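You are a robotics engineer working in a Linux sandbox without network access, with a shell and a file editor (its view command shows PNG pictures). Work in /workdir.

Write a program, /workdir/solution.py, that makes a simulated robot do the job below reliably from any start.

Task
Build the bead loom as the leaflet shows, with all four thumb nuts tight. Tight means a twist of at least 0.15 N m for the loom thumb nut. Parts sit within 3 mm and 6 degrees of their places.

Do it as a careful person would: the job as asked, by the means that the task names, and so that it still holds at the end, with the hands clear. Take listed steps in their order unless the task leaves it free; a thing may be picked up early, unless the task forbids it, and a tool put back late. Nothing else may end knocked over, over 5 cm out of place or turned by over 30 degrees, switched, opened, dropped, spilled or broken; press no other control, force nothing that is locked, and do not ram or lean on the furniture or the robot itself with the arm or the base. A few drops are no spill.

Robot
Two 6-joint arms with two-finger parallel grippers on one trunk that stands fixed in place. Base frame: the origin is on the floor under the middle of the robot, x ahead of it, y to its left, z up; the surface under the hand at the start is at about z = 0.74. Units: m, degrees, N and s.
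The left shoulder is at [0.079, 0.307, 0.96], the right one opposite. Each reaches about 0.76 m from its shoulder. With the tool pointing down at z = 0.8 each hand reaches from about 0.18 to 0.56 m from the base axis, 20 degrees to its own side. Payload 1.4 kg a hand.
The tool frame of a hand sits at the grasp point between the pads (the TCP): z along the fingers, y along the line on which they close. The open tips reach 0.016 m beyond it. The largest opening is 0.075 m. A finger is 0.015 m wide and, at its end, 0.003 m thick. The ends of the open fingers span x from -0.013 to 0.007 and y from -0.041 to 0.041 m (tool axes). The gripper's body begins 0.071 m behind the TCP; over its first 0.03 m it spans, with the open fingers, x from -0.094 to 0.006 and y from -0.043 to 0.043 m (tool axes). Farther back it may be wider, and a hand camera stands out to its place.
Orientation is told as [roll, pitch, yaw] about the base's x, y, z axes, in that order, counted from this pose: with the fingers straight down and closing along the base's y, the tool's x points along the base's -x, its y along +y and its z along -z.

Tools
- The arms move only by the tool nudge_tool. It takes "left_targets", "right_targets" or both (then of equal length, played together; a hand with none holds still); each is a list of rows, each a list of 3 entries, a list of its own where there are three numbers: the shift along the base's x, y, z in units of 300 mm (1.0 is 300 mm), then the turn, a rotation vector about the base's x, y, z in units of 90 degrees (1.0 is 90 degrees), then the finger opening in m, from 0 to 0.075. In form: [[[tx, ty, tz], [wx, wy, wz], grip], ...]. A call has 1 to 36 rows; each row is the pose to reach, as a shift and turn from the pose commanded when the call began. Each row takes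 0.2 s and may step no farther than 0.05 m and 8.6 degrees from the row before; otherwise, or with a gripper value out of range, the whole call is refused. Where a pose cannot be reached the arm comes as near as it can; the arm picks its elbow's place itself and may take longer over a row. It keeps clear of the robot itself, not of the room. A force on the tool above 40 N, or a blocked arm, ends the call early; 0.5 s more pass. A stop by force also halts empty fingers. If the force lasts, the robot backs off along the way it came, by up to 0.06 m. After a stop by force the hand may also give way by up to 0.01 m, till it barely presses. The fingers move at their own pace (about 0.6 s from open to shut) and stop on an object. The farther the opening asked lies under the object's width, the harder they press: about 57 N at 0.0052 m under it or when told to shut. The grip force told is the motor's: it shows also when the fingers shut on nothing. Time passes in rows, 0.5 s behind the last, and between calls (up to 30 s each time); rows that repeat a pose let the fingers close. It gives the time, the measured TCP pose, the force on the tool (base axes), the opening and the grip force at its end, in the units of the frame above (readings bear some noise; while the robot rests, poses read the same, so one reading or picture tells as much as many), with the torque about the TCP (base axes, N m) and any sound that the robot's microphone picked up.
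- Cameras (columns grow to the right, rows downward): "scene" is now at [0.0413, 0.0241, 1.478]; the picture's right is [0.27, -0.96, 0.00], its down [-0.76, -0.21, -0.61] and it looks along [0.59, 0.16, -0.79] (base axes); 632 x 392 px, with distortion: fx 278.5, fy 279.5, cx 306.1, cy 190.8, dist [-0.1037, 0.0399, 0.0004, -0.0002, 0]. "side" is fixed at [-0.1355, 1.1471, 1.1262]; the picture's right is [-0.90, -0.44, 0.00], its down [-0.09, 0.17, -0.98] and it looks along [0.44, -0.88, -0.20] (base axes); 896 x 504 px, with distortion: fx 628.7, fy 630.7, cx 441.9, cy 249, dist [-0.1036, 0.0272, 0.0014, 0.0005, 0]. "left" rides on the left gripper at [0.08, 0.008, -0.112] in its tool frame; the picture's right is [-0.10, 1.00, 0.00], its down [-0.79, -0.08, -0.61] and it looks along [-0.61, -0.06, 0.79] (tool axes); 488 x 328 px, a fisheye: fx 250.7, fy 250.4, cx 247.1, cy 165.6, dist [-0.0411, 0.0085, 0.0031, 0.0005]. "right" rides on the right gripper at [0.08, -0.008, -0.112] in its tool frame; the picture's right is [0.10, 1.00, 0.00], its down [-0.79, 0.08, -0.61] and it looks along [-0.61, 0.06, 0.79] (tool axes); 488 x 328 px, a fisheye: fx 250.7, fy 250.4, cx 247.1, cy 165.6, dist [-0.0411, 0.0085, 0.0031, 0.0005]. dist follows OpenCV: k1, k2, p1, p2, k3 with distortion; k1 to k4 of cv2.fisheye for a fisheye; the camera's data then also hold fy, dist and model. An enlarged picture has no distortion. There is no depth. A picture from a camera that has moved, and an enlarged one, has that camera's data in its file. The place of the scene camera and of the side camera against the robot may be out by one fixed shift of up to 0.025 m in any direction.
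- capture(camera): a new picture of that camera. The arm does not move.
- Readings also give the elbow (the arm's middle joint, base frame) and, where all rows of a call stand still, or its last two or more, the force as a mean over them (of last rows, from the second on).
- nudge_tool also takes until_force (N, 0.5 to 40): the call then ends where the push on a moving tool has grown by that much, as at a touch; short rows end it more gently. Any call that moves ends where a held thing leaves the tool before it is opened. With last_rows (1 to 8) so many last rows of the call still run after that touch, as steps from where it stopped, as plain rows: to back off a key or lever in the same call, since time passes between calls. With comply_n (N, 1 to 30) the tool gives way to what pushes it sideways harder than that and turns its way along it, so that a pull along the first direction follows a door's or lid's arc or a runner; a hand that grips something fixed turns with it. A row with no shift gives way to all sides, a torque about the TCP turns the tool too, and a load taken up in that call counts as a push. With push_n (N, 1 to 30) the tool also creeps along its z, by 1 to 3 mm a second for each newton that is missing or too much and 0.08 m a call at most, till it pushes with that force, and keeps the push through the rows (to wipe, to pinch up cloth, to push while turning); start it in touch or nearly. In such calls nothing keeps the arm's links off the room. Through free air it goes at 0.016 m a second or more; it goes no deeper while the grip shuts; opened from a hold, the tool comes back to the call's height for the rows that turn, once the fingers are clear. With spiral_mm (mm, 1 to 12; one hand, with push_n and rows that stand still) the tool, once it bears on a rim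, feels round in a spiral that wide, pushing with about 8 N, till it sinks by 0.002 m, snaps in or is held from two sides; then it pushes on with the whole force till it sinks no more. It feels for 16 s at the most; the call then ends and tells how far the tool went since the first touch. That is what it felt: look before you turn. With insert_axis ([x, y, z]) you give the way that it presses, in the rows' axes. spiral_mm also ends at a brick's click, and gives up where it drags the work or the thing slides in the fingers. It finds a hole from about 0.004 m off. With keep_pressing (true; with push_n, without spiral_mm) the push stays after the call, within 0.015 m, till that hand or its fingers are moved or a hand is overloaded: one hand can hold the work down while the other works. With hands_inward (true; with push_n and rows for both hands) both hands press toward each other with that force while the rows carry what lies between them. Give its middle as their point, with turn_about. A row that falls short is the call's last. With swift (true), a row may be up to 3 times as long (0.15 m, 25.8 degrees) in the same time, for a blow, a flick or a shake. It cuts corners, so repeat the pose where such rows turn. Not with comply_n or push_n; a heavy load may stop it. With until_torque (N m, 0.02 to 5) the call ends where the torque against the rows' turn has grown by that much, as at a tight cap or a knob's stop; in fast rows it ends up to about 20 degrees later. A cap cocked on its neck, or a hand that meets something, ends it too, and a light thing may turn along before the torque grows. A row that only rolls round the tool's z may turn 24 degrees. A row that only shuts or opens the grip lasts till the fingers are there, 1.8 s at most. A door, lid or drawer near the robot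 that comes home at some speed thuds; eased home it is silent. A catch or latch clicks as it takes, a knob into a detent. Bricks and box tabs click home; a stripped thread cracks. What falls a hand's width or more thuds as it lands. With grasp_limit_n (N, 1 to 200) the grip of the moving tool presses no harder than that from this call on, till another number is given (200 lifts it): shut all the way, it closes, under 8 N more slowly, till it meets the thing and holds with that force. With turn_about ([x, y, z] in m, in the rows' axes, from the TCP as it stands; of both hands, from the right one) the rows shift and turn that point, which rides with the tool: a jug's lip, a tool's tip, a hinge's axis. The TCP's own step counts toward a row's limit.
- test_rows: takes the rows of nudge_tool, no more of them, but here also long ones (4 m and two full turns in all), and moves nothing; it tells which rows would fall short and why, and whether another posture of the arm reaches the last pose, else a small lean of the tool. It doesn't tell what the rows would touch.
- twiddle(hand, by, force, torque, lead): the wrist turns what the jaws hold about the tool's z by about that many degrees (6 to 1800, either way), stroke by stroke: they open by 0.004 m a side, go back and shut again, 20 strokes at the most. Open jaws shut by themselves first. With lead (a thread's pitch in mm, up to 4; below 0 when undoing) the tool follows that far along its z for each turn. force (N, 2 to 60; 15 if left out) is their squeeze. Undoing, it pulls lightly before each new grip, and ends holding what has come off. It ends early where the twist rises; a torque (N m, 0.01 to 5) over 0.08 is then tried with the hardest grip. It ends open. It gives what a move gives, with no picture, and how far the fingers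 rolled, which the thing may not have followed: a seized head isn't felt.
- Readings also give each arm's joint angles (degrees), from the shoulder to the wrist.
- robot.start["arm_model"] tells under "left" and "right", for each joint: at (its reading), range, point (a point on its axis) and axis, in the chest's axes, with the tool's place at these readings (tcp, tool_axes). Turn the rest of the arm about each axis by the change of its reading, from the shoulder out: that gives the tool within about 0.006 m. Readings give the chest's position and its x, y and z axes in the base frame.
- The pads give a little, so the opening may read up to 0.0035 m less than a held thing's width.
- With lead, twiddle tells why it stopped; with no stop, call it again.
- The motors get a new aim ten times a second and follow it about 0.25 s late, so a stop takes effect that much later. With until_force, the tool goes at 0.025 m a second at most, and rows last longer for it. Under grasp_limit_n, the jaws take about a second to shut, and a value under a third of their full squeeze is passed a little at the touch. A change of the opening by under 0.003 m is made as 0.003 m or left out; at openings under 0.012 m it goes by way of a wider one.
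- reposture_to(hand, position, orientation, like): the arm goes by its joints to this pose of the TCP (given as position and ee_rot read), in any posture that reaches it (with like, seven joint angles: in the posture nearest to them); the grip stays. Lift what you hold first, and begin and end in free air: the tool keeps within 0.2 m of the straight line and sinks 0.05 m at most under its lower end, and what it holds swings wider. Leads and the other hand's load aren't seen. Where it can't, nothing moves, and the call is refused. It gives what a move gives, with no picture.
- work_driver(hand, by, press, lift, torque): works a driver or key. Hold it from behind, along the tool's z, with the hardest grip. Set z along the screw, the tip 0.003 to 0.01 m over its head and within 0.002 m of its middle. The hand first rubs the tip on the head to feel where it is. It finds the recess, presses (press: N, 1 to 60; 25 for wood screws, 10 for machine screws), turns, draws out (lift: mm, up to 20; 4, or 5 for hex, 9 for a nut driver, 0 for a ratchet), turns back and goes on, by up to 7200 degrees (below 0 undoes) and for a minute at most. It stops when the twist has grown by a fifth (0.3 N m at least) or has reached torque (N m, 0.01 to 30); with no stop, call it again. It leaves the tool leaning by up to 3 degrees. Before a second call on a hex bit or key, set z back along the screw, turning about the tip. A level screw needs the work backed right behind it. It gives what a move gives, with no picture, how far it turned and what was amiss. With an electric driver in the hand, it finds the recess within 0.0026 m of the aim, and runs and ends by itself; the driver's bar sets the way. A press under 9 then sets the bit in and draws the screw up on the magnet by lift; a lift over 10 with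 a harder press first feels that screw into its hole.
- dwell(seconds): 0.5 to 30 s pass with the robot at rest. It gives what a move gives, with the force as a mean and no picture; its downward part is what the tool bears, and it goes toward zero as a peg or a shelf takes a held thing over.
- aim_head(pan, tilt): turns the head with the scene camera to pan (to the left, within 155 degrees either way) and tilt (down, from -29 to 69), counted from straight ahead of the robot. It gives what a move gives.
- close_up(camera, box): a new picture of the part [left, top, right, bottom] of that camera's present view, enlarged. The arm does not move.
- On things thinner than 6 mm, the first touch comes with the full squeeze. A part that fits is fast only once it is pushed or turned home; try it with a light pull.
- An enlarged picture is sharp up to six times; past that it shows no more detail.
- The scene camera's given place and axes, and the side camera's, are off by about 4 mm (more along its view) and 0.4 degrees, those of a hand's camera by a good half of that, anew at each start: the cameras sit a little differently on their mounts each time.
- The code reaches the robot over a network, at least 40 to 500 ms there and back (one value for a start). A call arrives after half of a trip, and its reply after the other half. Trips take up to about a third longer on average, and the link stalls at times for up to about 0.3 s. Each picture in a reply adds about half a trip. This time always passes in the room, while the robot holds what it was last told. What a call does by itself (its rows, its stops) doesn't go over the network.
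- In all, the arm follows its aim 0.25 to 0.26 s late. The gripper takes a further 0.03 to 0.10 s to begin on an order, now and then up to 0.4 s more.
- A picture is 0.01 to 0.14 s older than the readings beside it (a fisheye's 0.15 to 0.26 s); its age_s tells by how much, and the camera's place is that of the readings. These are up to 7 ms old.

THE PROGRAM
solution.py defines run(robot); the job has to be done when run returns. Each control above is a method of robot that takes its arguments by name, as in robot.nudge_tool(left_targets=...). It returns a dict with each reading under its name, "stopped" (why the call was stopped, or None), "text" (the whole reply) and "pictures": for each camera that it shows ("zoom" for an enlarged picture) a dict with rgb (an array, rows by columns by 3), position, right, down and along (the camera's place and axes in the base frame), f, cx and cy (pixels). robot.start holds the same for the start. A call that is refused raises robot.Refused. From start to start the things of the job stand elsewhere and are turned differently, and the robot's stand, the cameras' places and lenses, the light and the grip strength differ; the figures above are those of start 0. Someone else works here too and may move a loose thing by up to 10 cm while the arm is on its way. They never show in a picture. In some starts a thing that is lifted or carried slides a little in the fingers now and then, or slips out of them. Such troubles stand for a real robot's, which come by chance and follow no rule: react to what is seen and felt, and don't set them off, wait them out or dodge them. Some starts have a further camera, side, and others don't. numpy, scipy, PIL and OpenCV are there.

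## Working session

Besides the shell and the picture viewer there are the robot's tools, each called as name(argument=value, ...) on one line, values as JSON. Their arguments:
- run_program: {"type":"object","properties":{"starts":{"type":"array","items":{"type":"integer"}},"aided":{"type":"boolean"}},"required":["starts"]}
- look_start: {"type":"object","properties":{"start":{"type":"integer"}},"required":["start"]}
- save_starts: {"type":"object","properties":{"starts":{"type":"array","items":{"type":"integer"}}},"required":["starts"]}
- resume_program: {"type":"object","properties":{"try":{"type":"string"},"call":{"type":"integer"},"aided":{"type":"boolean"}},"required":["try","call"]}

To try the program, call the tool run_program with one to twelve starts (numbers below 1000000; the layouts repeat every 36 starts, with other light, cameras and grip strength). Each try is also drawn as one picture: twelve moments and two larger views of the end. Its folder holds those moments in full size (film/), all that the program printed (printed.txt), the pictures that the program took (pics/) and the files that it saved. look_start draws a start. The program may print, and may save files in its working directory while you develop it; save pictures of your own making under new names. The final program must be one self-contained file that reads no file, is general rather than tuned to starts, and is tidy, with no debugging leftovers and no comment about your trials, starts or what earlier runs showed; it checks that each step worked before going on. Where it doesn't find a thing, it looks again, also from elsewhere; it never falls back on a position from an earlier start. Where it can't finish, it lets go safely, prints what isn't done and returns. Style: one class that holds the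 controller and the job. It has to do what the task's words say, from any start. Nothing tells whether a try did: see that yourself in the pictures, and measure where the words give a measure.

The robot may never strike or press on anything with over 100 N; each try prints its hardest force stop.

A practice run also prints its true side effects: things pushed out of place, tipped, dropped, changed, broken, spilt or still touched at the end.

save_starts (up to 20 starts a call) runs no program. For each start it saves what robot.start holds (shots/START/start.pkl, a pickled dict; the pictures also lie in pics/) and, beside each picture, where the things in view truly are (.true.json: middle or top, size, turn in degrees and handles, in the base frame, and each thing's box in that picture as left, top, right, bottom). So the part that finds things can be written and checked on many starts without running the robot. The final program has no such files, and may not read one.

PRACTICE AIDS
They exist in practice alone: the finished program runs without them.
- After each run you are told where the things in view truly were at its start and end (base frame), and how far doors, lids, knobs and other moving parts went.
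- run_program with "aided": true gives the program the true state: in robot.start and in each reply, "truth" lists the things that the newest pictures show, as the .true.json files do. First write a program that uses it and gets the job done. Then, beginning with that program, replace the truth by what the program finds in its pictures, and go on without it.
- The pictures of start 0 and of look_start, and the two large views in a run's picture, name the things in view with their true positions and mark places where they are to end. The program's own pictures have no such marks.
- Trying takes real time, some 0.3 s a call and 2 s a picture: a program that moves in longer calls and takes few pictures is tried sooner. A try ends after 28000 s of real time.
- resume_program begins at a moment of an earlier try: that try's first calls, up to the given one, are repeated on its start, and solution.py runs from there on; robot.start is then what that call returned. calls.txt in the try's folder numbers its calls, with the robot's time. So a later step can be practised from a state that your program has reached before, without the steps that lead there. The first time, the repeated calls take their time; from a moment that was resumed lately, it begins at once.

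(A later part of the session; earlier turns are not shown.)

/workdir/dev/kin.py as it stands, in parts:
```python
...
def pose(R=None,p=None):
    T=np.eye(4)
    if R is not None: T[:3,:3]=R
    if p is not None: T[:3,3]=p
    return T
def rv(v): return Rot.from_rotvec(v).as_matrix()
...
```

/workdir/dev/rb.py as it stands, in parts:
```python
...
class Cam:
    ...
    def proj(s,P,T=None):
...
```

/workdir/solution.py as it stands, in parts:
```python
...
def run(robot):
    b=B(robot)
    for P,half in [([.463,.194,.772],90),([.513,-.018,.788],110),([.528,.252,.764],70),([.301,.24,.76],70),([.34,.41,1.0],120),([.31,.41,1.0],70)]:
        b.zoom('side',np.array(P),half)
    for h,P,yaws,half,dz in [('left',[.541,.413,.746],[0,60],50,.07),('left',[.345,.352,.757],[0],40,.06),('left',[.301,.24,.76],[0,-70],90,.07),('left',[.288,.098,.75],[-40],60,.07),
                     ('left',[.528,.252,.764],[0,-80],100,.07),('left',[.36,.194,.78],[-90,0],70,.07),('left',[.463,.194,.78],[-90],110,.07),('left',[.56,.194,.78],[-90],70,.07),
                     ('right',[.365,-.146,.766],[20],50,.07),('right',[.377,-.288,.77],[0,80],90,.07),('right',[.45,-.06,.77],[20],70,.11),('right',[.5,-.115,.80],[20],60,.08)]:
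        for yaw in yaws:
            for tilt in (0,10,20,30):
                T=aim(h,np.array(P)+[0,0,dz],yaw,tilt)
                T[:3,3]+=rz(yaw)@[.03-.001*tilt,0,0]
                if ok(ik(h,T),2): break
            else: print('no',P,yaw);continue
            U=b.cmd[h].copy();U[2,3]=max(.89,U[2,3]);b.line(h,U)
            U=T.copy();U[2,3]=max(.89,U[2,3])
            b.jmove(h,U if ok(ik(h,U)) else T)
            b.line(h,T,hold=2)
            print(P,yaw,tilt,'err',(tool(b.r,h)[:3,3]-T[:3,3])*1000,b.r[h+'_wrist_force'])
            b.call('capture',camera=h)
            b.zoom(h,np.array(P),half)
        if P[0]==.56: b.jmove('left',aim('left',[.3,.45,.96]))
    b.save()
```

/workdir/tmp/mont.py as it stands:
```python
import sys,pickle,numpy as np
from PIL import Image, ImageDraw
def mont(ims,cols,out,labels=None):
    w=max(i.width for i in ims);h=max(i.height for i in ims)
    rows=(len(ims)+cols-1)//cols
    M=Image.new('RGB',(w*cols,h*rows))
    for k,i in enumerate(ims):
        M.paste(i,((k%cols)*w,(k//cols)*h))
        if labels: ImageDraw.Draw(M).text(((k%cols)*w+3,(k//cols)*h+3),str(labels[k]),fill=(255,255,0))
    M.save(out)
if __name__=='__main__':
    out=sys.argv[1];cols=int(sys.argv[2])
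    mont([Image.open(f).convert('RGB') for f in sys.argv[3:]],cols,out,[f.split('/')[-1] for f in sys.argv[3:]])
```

run_program(starts=[0], aided=true)

```text
start 0: the program crashed; ended at 11 s after 12 calls; force stops 0; side effects: none; picture: runs/004_start0/film.png
truly, at the start (base frame, m): loom base middle [0.513, -0.018, 0.788], turned -90.0 degrees; side rail middle [0.463, 0.194, 0.772], turned 0.0 degrees; warp roller middle [0.528, 0.252, 0.764], turned -90.0 degrees; spring comb middle [0.301, 0.24, 0.76], turned -178.0 degrees; side rail middle [0.476, -0.229, 0.772], turned -175.0 degrees; warp roller middle [0.627, -0.315, 0.761], turned -50.0 degrees; spring comb middle [0.377, -0.288, 0.77], turned -90.0 degrees; bearing block middle [0.541, 0.413, 0.746], turned 92.0 degrees; bearing block middle [0.587, 0.343, 0.756], turned -162.0 degrees; bearing block middle [0.47, -0.364, 0.756], turned -90.0 degrees; bearing block middle [0.526, -0.364, 0.756], turned -90.0 degrees; thread spool middle [0.365, -0.146, 0.766], turned -11.0 degrees; seed bead dish middle [0.288, 0.098, 0.75], turned -58.0 degrees; loom thumb nut middle [0.345, 0.352, 0.757], turned -59.0 degrees; loom thumb nut middle [0.358, 0.262, 0.757], turned 79.0 degrees; loom thumb nut middle [0.353, -0.358, 0.757], turned 0.0 degrees
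truly, at the end (base frame, m): loom base middle [0.513, -0.018, 0.788], turned -90.0 degrees; side rail middle [0.463, 0.194, 0.772], turned 0.0 degrees; warp roller middle [0.528, 0.252, 0.764], turned -90.0 degrees; spring comb middle [0.301, 0.24, 0.76], turned -178.0 degrees; side rail middle [0.476, -0.229, 0.772], turned -175.0 degrees; warp roller middle [0.627, -0.315, 0.761], turned -50.0 degrees; spring comb middle [0.377, -0.288, 0.77], turned -90.0 degrees; bearing block middle [0.541, 0.413, 0.746], turned 92.0 degrees; bearing block middle [0.587, 0.343, 0.756], turned -162.0 degrees; bearing block middle [0.47, -0.364, 0.756], turned -90.0 degrees; bearing block middle [0.526, -0.364, 0.756], turned -90.0 degrees; thread spool middle [0.365, -0.146, 0.766], turned -11.0 degrees; seed bead dish middle [0.288, 0.098, 0.75], turned -58.0 degrees; loom thumb nut middle [0.345, 0.352, 0.757], turned -59.0 degrees; loom thumb nut middle [0.358, 0.262, 0.757], turned 79.0 degrees; loom thumb nut middle [0.353, -0.358, 0.757], turned 0.0 degrees
pic 1 side [0.463 0.194 0.772]
pic 2 side [ 0.513 -0.018  0.788]
pic 3 side [0.528 0.252 0.764]
pic 4 side [0.301 0.24  0.76 ]
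pic 5 side [0.34 0.41 1.  ]
pic 6 side [0.31 0.41 1.  ]
[0.541, 0.413, 0.746] 0 10 err [-2.9  2.3  1.5] [-3.6, -0.3, 0.3]
pic 11 left [0.541 0.413 0.746]
Traceback (most recent call last):
  File "solution.py", line 19, in run
    b.jmove(h,U if ok(ik(h,U)) else T)
    ~~~~~~~^^^^^^^^^^^^^^^^^^^^^^^^^^^
  File "/workdir/dev/rb.py", line 50, in jmove
    Ts=[fk(h,q0+(q1-q0)*k/n) for k in range(n+1)]
                 ~~^~~
TypeError: unsupported operand type(s) for -: 'float' and 'NoneType'
```

```bash
cd /workdir; python3 - <<'EOF'
s=open('solution.py').read()
s=s.replace("if ok(ik(h,T),2): break","if ok(ik(h,T),2) and ok(ik(h,pose(T[:3,:3],[T[0,3],T[1,3],.89])),2): break")
s=s.replace("    for P,half in [([.463","    for P,half in [] and [([.463")
open('solution.py','w').write(s)
EOF
python3 tmp/mont.py tmp/a.png 2 runs/004_start0/pics/00[1-6]_zoom.png
```

```text
(no output)
```

run_program(starts=[0], aided=true)

```text
start 0: the program ran to its end; ended at 111 s after 86 calls; force stops 0; side effects: none; picture: runs/005_start0/film.png
truly, at the start (base frame, m): loom base middle [0.513, -0.018, 0.788], turned -90.0 degrees; side rail middle [0.463, 0.194, 0.772], turned 0.0 degrees; warp roller middle [0.528, 0.252, 0.764], turned -90.0 degrees; spring comb middle [0.301, 0.24, 0.76], turned -178.0 degrees; side rail middle [0.476, -0.229, 0.772], turned -175.0 degrees; warp roller middle [0.627, -0.315, 0.761], turned -50.0 degrees; spring comb middle [0.377, -0.288, 0.77], turned -90.0 degrees; bearing block middle [0.541, 0.413, 0.746], turned 92.0 degrees; bearing block middle [0.587, 0.343, 0.756], turned -162.0 degrees; bearing block middle [0.47, -0.364, 0.756], turned -90.0 degrees; bearing block middle [0.526, -0.364, 0.756],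 turned -90.0 degrees; thread spool middle [0.365, -0.146, 0.766], turned -11.0 degrees; seed bead dish middle [0.288, 0.098, 0.75], turned -58.0 degrees; loom thumb nut middle [0.345, 0.352, 0.757], turned -59.0 degrees; loom thumb nut middle [0.358, 0.262, 0.757], turned 79.0 degrees; loom thumb nut middle [0.353, -0.358, 0.757], turned 0.0 degrees
truly, at the end (base frame, m): loom base middle [0.513, -0.018, 0.788], turned -90.0 degrees; side rail middle [0.463, 0.194, 0.772], turned 0.0 degrees; warp roller middle [0.528, 0.252, 0.764], turned -90.0 degrees; spring comb middle [0.301, 0.24, 0.76], turned -178.0 degrees; side rail middle [0.476, -0.229, 0.772], turned -175.0 degrees; warp roller middle [0.627, -0.315, 0.761], turned -50.0 degrees; spring comb middle [0.377, -0.288, 0.77], turned -90.0 degrees; bearing block middle [0.541, 0.413, 0.746], turned 92.0 degrees; bearing block middle [0.587, 0.343, 0.756], turned -162.0 degrees; bearing block middle [0.47, -0.364, 0.756], turned -90.0 degrees; bearing block middle [0.526, -0.364, 0.756], turned -90.0 degrees; thread spool middle [0.365, -0.146, 0.766], turned -11.0 degrees; seed bead dish middle [0.288, 0.098, 0.75], turned -58.0 degrees; loom thumb nut middle [0.345, 0.352, 0.757], turned -59.0 degrees; loom thumb nut middle [0.358, 0.262, 0.757], turned 79.0 degrees; loom bead board middle [0.463, -0.018, 0.745], turned -90.0 degrees
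[0.541, 0.413, 0.746] 0 20 err [-0.7  2.6  3.3] [0.2, 1.3, 0.4]
pic 5 left [0.541 0.413 0.746]
[0.541, 0.413, 0.746] 60 20 err [0.1    0.2397 4.2   ] [1.2, 0.6, 0.2]
pic 10 left [0.541 0.413 0.746]
[0.345, 0.352, 0.757] 0 0 err [1.2 0.9 3.1] [0.3, 0.2, -0.1]
pic 15 left [0.345 0.352 0.757]
[0.301, 0.24, 0.76] 0 0 err [-0.5 -1.3  1.7] [0.1, -0.4, 0.5]
pic 20 left [0.301 0.24  0.76 ]
[0.301, 0.24, 0.76] -70 0 err [ 1.0394 -0.9092  2.    ] [0.3, 0.3, 0.5]
pic 25 left [0.301 0.24  0.76 ]
[0.288, 0.098, 0.75] -40 0 err [ 0.7187 -1.8164  4.1   ] [-0.8, -0.8, 0.3]
pic 30 left [0.288 0.098 0.75 ]
[0.528, 0.252, 0.764] 0 10 err [1.7 0.3 4.1] [1.1, 0.2, 0.1]
pic 35 left [0.528 0.252 0.764]
[0.528, 0.252, 0.764] -80 0 err [-0.3094  1.2442 -0.4   ] [2.0, -0.1, -0.4]
pic 40 left [0.528 0.252 0.764]
[0.36, 0.194, 0.78] -90 0 err [0.3 0.1 3.1] [0.6, -0.2, 0.3]
pic 45 left [0.36  0.194 0.78 ]
[0.36, 0.194, 0.78] 0 0 err [ 0.2 -0.5  1.5] [1.0, -0.2, 0.6]
pic 50 left [0.36  0.194 0.78 ]
[0.463, 0.194, 0.78] -90 0 err [0.2 0.2 3.3] [1.2, 0.4, -0.6]
pic 55 left [0.463 0.194 0.78 ]
[0.56, 0.194, 0.78] -90 30 err [-1.1  0.9 -4. ] [2.8, 0.3, 0.4]
pic 60 left [0.56  0.194 0.78 ]
[0.365, -0.146, 0.766] 20 0 err [0.0092 0.6394 3.5   ] [-2.2, -1.4, 0.0]
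pic 66 right [ 0.365 -0.146  0.766]
[0.377, -0.288, 0.77] 0 0 err [1.4 0.6 3. ] [0.4, 0.2, 0.4]
pic 71 right [ 0.377 -0.288  0.77 ]
[0.377, -0.288, 0.77] 80 0 err [0.7906 0.0558 2.1   ] [-0.4, 0.0, 0.2]
pic 76 right [ 0.377 -0.288  0.77 ]
[0.45, -0.06, 0.77] 20 10 err [ 0.0061 -0.0404  3.5   ] [0.2, -1.0, -0.5]
pic 81 right [ 0.45 -0.06  0.77]
[0.5, -0.115, 0.8] 20 10 err [-0.6939 -0.7404 -1.6   ] [1.6, -0.1, 0.1]
pic 86 right [ 0.5   -0.115  0.8  ]
```

View /workdir/tmp/a.png

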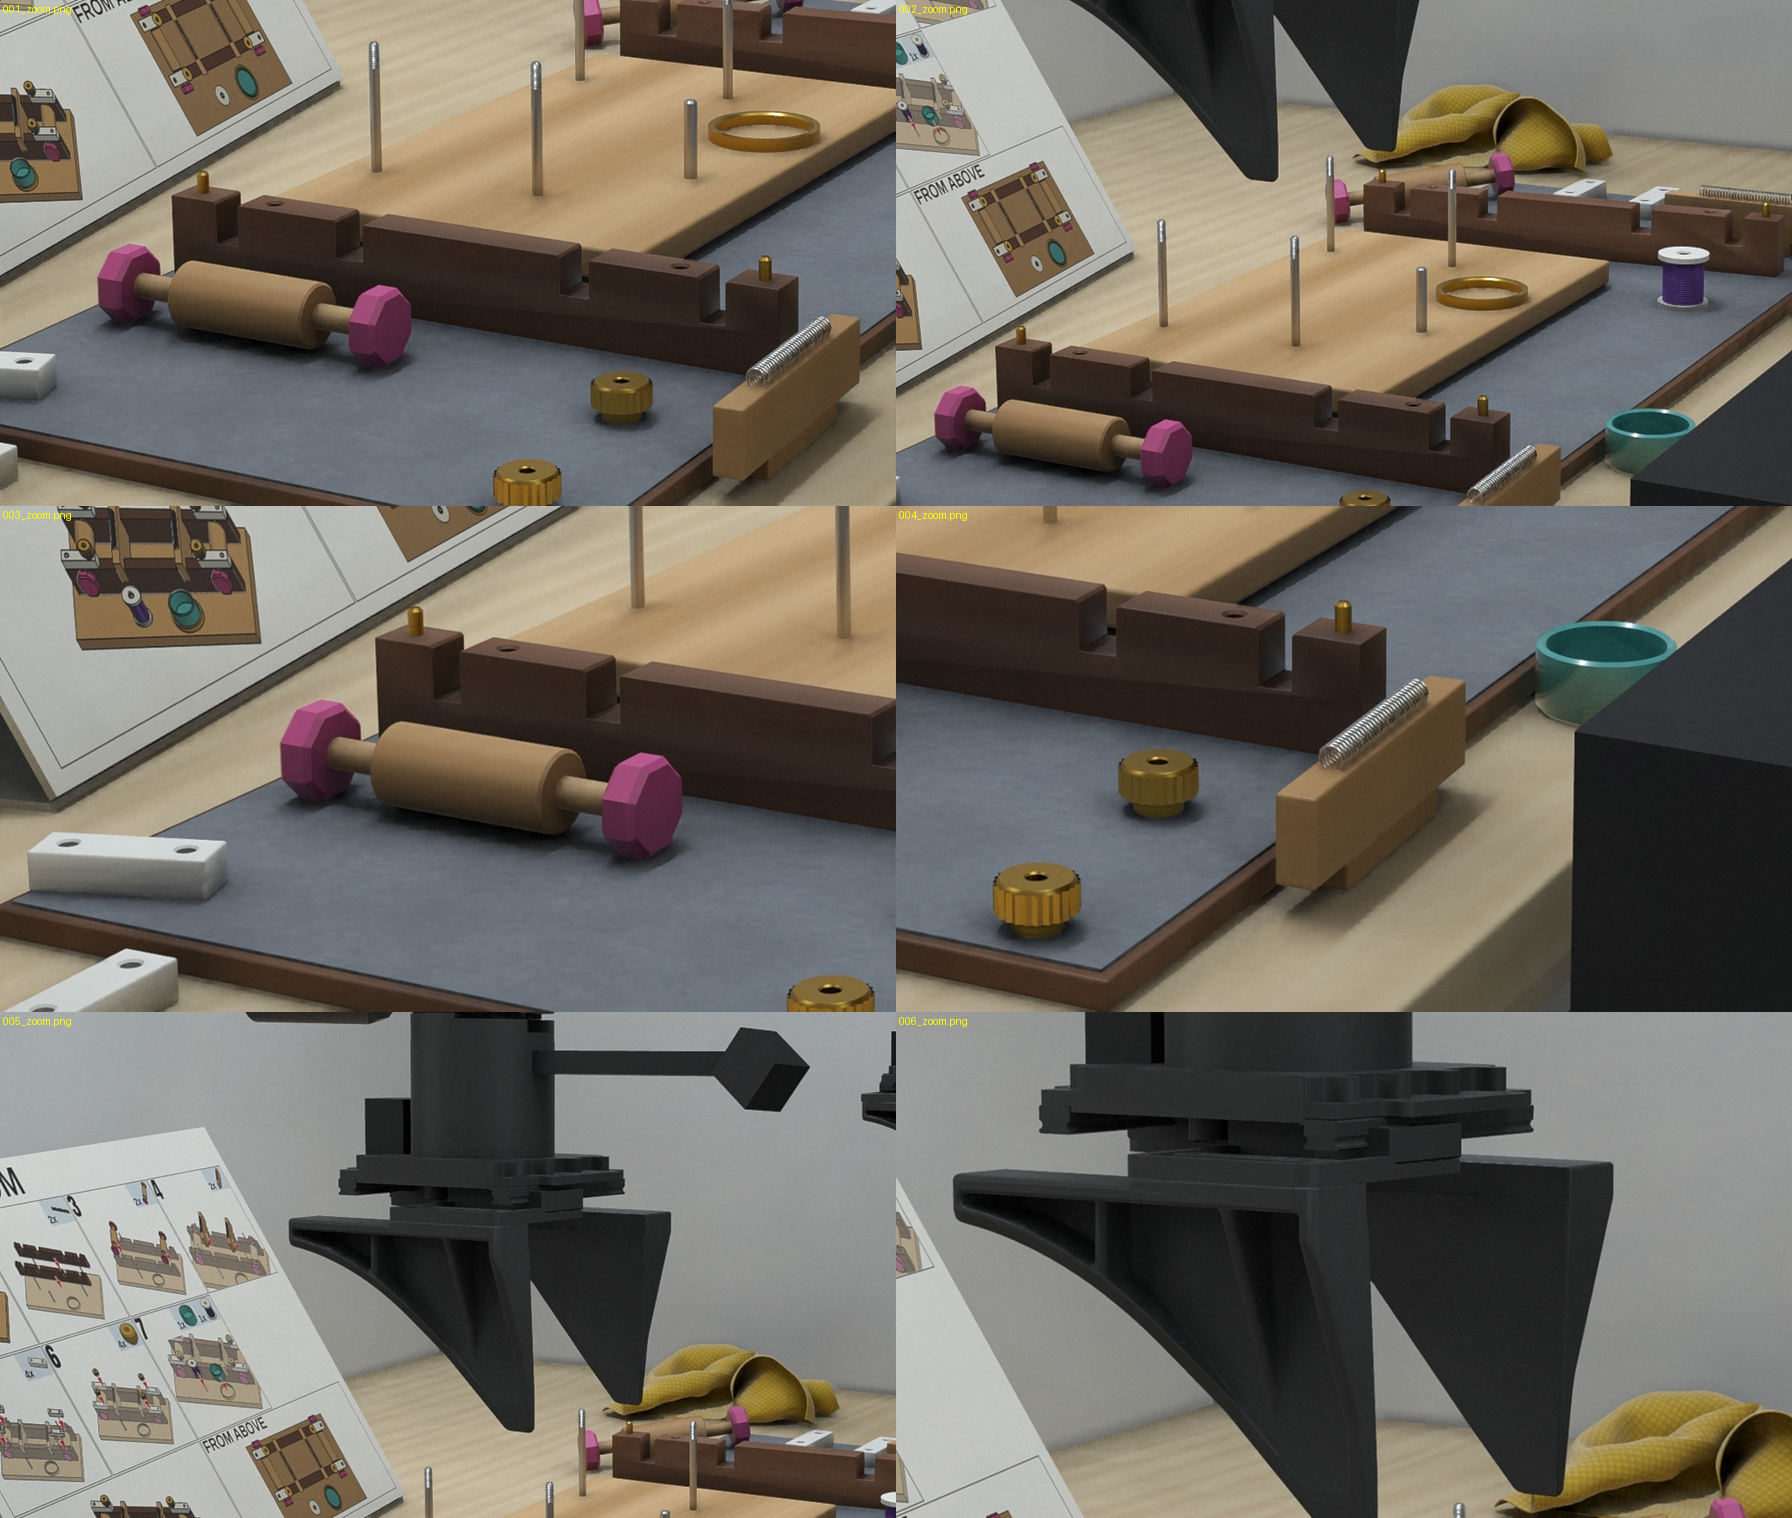

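```bash
cd /workdir; python3 tmp/mont.py tmp/a.png 4 runs/005_start0/pics/0{05,10,15,20,25,30,35,40,45,50,55,60,66,76,81,86}_zoom.png; python3 tmp/mont.py tmp/b.png 3 runs/005_start0/pics/0{04,14,34}_left.png
```

```text
Traceback (most recent call last):
  File "/workdir/tmp/mont.py", line 13, in <module>
    mont([Image.open(f).convert('RGB') for f in sys.argv[3:]],cols,out,[f.split('/')[-1] for f in sys.argv[3:]])
          ~~~~~~~~~~^^^
FileNotFoundError: [Errno 2] No such file or directory: 'runs/005_start0/pics/005_zoom.png'
Traceback (most recent call last):
  File "/workdir/tmp/mont.py", line 13, in <module>
    mont([Image.open(f).convert('RGB') for f in sys.argv[3:]],cols,out,[f.split('/')[-1] for f in sys.argv[3:]])
          ~~~~~~~~~~^^^
FileNotFoundError: [Errno 2] No such file or directory: 'runs/005_start0/pics/014_left.png'
```

View /workdir/tmp/a.png

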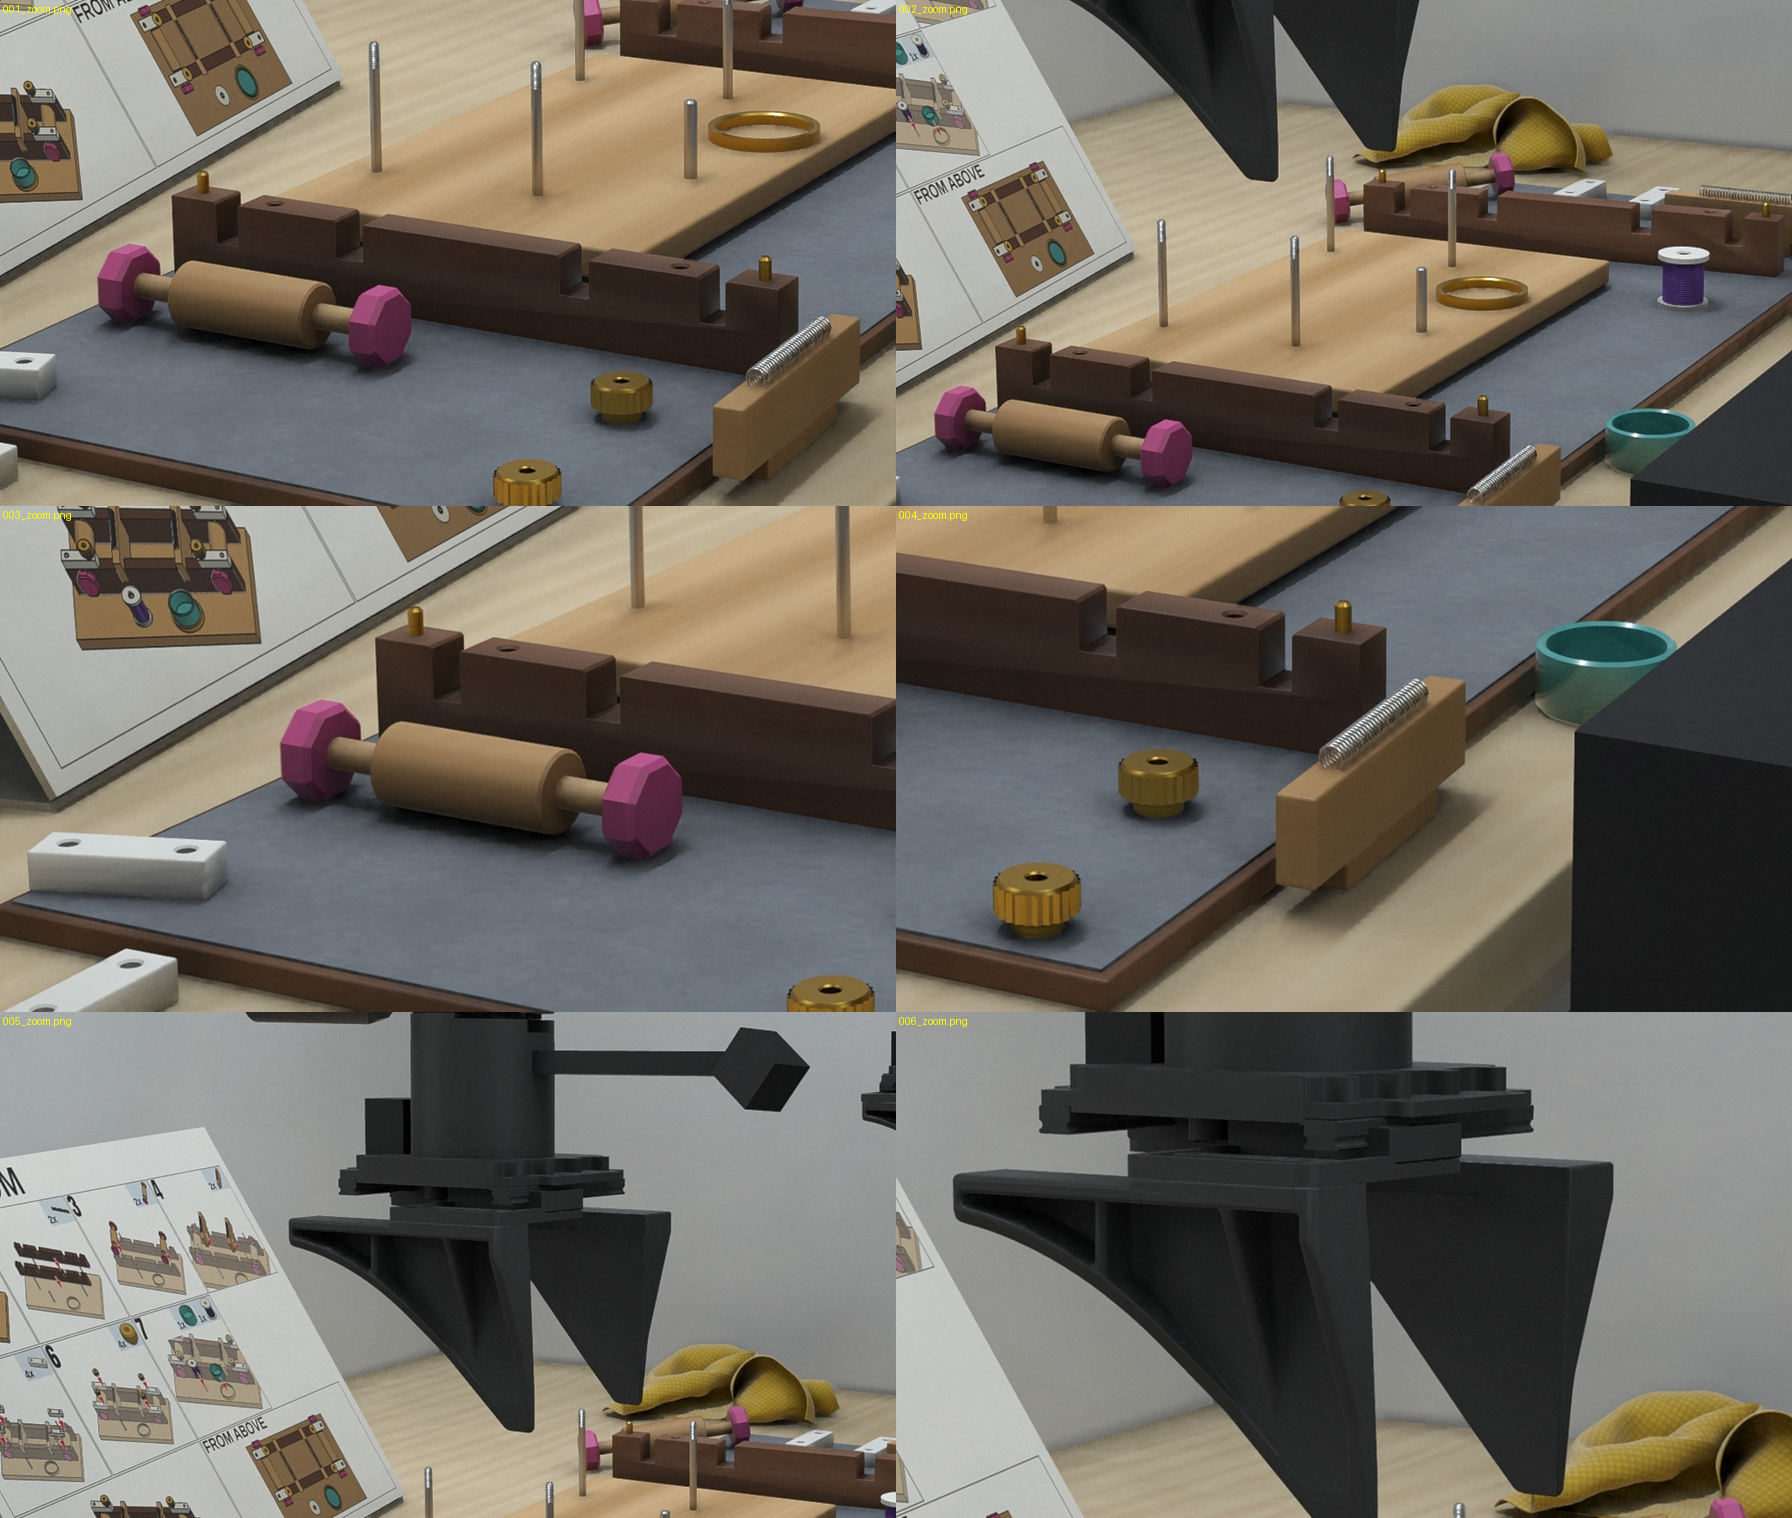

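View /workdir/tmp/b.png

```text
The path /workdir/tmp/b.png does not exist. Please provide a valid path.
```

```bash
cd /workdir; ls runs/005_start0/pics/*.png | xargs -n1 basename | tr '\n' ' '; python3 tmp/mont.py tmp/a.png 4 $(ls runs/005_start0/pics/*_zoom.png | sed 14d); python3 tmp/mont.py tmp/b.png 3 $(ls runs/005_start0/pics/*_left.png | sed -n '2p;4p;8p')
```

```text
000_left.png 000_right.png 000_scene.png 000_side.png 004_left.png 006_zoom.png 011_left.png 012_zoom.png 017_left.png 018_zoom.png 023_left.png 024_zoom.png 029_left.png 030_zoom.png 035_left.png 036_zoom.png 041_left.png 042_zoom.png 047_left.png 048_zoom.png 053_left.png 054_zoom.png 059_left.png 060_zoom.png 065_left.png 066_zoom.png 071_left.png 072_zoom.png 078_right.png 079_zoom.png 084_right.png 086_zoom.png 091_right.png 092_zoom.png 097_right.png 098_zoom.png 102_right.png 103_zoom.png 
```

View /workdir/tmp/a.png

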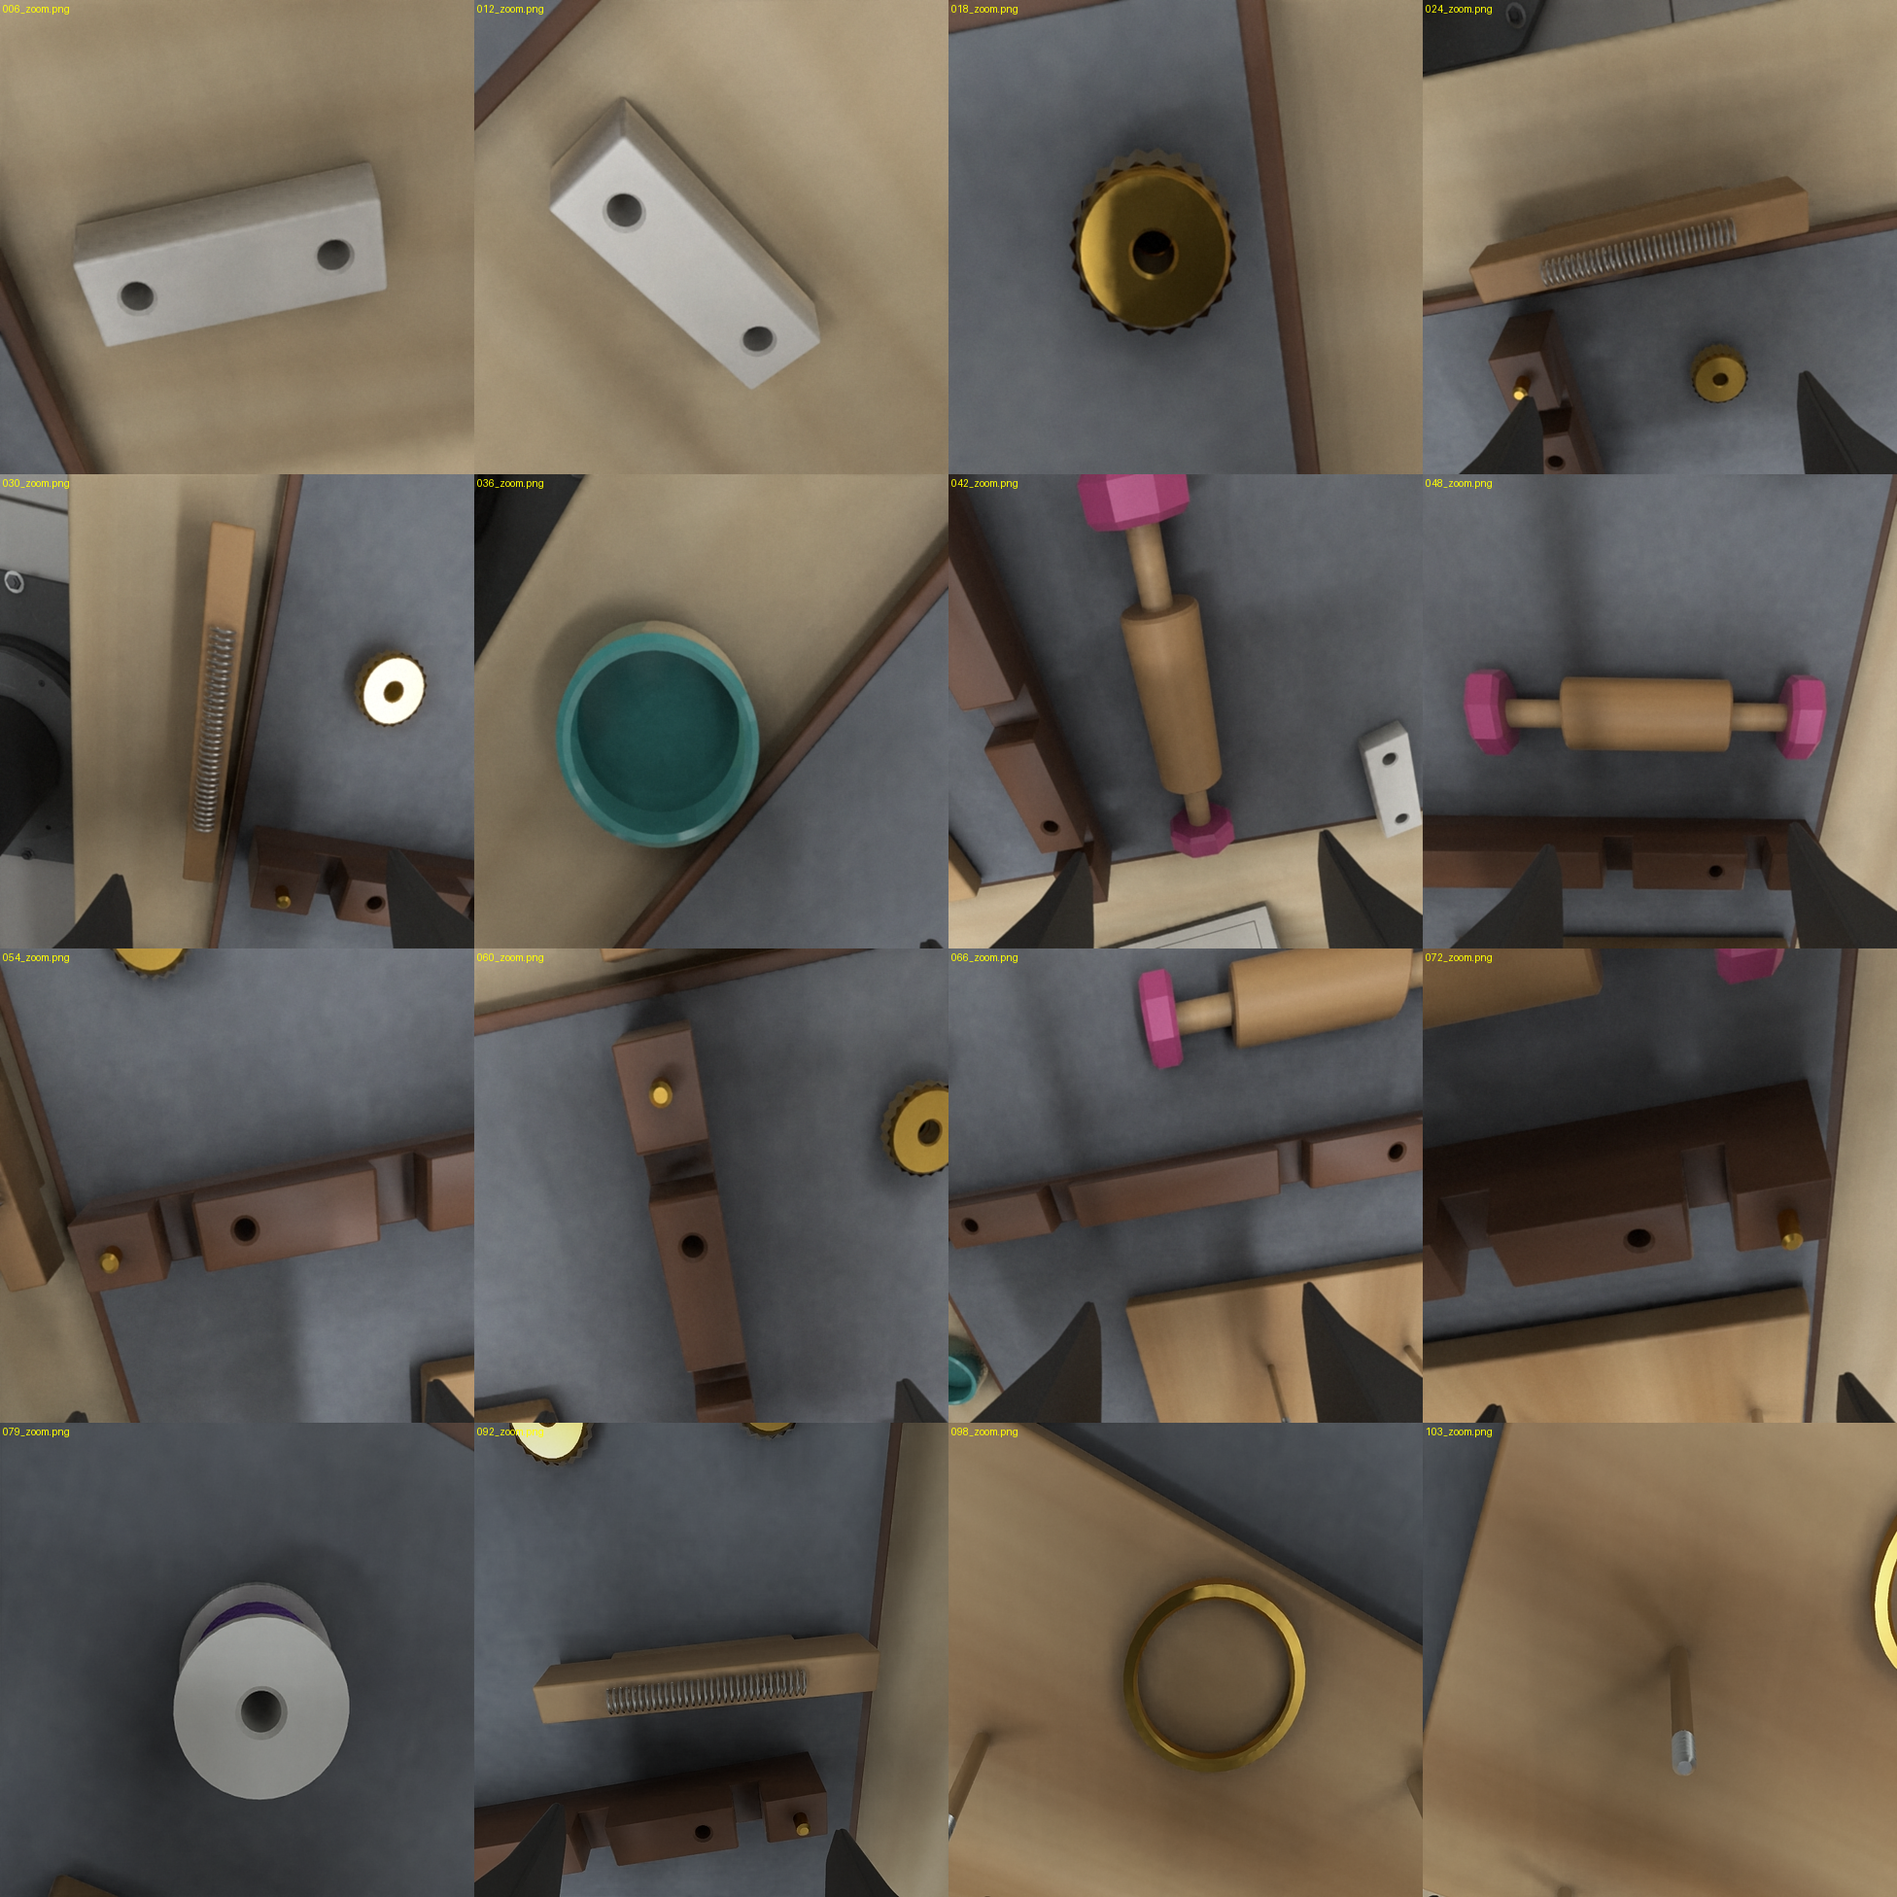

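View /workdir/tmp/b.png

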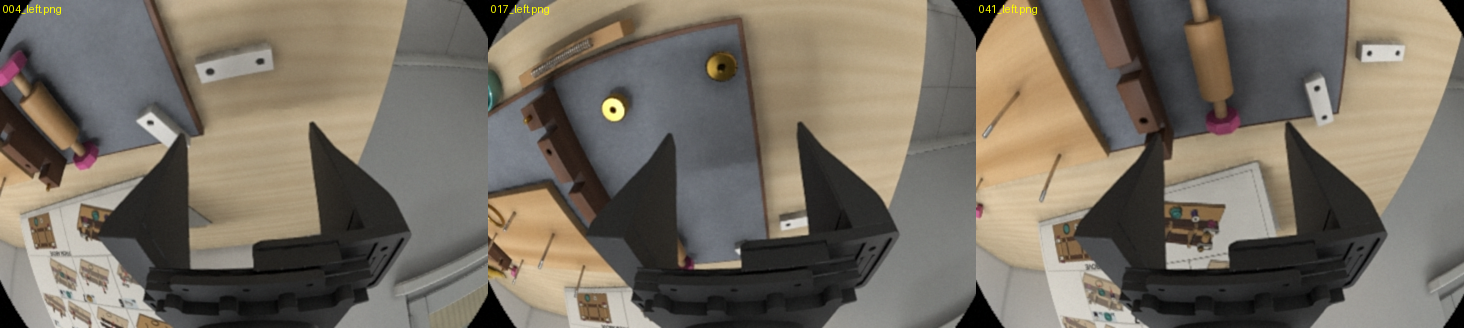

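```bash
cd /workdir; cat > dev/pk.py <<'EOF'
import json,glob
from rb import *
from PIL import Image
def load(f):
    d=json.load(open(f.replace('.png','.json')));d['rgb']=np.array(Image.open(f).convert('RGB'));return d
def pnp(d,X,u):
    K=np.array([[d['f'],0,d['cx']],[0,d['f'],d['cy']],[0,0,1]])
    _,r,t=cv2.solvePnP(np.array(X,float),np.array(u,float),K,None,flags=cv2.SOLVEPNP_SQPNP)
    r,t=cv2.solvePnPRefineLM(np.array(X,float),np.array(u,float),K,None,r,t)
    T=np.linalg.inv(pose(rv(r.ravel()),t.ravel()))
    print('res',np.abs(Cam(d).proj(np.array(X,float),T)-u).max())
    return T
def onplane(d,T,u,ax,val):
    v=T[:3,:3]@[(u[0]-d['cx'])/d['f'],(u[1]-d['cy'])/d['f'],1]
    return (T[:3,3]+v*(val-T[ax,3])/v[ax]).round(1)
EOF
python3 - <<'EOF'
import sys;sys.path.insert(0,'dev')
from pk import *
d=load('runs/002_start0/pics/006_zoom.png')
T=pnp(d,[[-150,92,0],[150,92,0],[150,-92,0],[-150,-92,0]],[(159,60),(520,135),(510,342),(103,243)])
for u in [(219,90),(448,139),(198,173),(440,229),(254,242)]: print(onplane(d,T,u,2,0))
for u in [(356,262),(319,260),(393,266)]: print(onplane(d,T,u,2,5))
print('tips',onplane(d,T,(224,44),1,66),onplane(d,T,(258,216),1,-58))
d=load('runs/004_start0/pics/001_zoom.png');c=Cam(d)
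T=c.T.copy();T[:3,3]=(T[:3,3]-[.463,.194,.75])*1000
print('rail side y=9')
for u in [(172,197),(174,275),(220,204),(219,236),(239,240),(239,207),(337,220),(336,254),(362,258),(362,224),(560,253),(559,291),(587,295),(589,257),(694,273),(692,318),(724,322),(725,278),(780,287),(779,372)]: print(u,onplane(d,T,u,1,9))
print('pin',[onplane(d,T,u,1,0) for u in [(203,191),(203,171),(765,279),(765,256),(274,202),(680,266)]])
print('roller',[onplane(d,T,u,1,58) for u in [(118,282),(140,285),(180,295),(318,317),(368,322),(389,326),(250,270),(245,338)]])
d=load('runs/004_start0/pics/004_zoom.png');c=Cam(d)
T=c.T.copy();T[:3,3]=(T[:3,3]-[.301,.24,.74])*1000
print('comb',[onplane(d,T,(u[0]-896,u[1]-506),0,-6) for u in [(1317,798),(1316,887),(1466,679),(1465,762),(1344,888),(1344,866),(1436,786),(1436,812)]])
d=load('runs/005_start0/pics/006_zoom.png')
k=1952/1932
T=pnp(d,[[-27,9,0],[27,9,0],[27,-9,0],[-27,-9,0]],np.array([(75,269),(386,203),(394,294),(108,353)])*k)
for u in [(139,302),(340,260),(123,302),(156,302),(323,260),(357,260),(119,304),(160,304)]: print(onplane(d,T,np.array(u)*k,2,0))
EOF
```

```text
res 1.1257726380739257
[-94.6  73.2   0. ]
[94.5 72.9  0. ]
[-93.8 -11.8   0. ]
[ 94.8 -12.9   0. ]
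[-39.7 -60.9   0. ]
[ 36.2 -60.5   5. ]
[  9.5 -66.    5. ]
[ 62.9 -56.6   5. ]
tips [-94.2  66.   69.2] [-40.6 -58.   33.3]
rail side y=9
(172, 197) [129.9   9.   29.5]
(174, 275) [130.5   9.   -4.4]
(220, 204) [105.6   9.   29.7]
(219, 236) [106.6   9.   15.9]
(239, 240) [96.6  9.  15.5]
(239, 207) [96.   9.  29.7]
(337, 220) [47.9  9.  30.7]
(336, 254) [48.8  9.  16.3]
(362, 258) [36.3  9.  16.4]
(362, 224) [35.9  9.  30.7]
(560, 253) [-55.5   9.   31.4]
(559, 291) [-54.9   9.   15.9]
(587, 295) [-67.3   9.   16.1]
(589, 257) [-68.4   9.   31.6]
(694, 273) [-113.9    9.    31.7]
(692, 318) [-113.     9.    13.7]
(724, 322) [-126.6    9.    14.2]
(725, 278) [-127.1    9.    31.7]
(780, 287) [-150.1    9.    31.5]
(779, 372) [-149.8    9.    -2. ]
pin [array([120.7,   0. ,  31. ]), array([120.4,   0. ,  39.6]), array([-139.5,   -0. ,   30.4]), array([-139.5,    0. ,   39.5]), array([84.9, -0. , 30.9]), array([-103.3,    0. ,   30.4])]
roller [array([120.6,  58. ,   8.4]), array([109.6,  58. ,   8.7]), array([90.1, 58. ,  7.4]), array([24.4, 58. ,  8.2]), array([ 1.4, 58. ,  9.7]), array([-8.1, 58. ,  9.6]), array([55.8, 58. , 22.7]), array([59.3, 58. , -5.7])]
comb [array([-6. , 29.3, 18.7]), array([-6. , 29.9, -6.9]), array([ -6. , -71.1,  22.2]), array([ -6. , -70.9,  -3.7]), array([ -6. ,  12.1, -13.6]), array([-6. , 12.2, -7. ]), array([ -6. , -50. ,  -4.3]), array([ -6. , -50.1, -12.4])]
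res 0.5332047708354253
[-18.3   0.2   0. ]
[18.2  0.2  0. ]
[-21.    0.9   0. ]
[-15.3  -0.5   0. ]
[15.2  0.9  0. ]
[21.1 -0.5  0. ]
[-21.8   0.7   0. ]
[-14.8  -1.    0. ]
```

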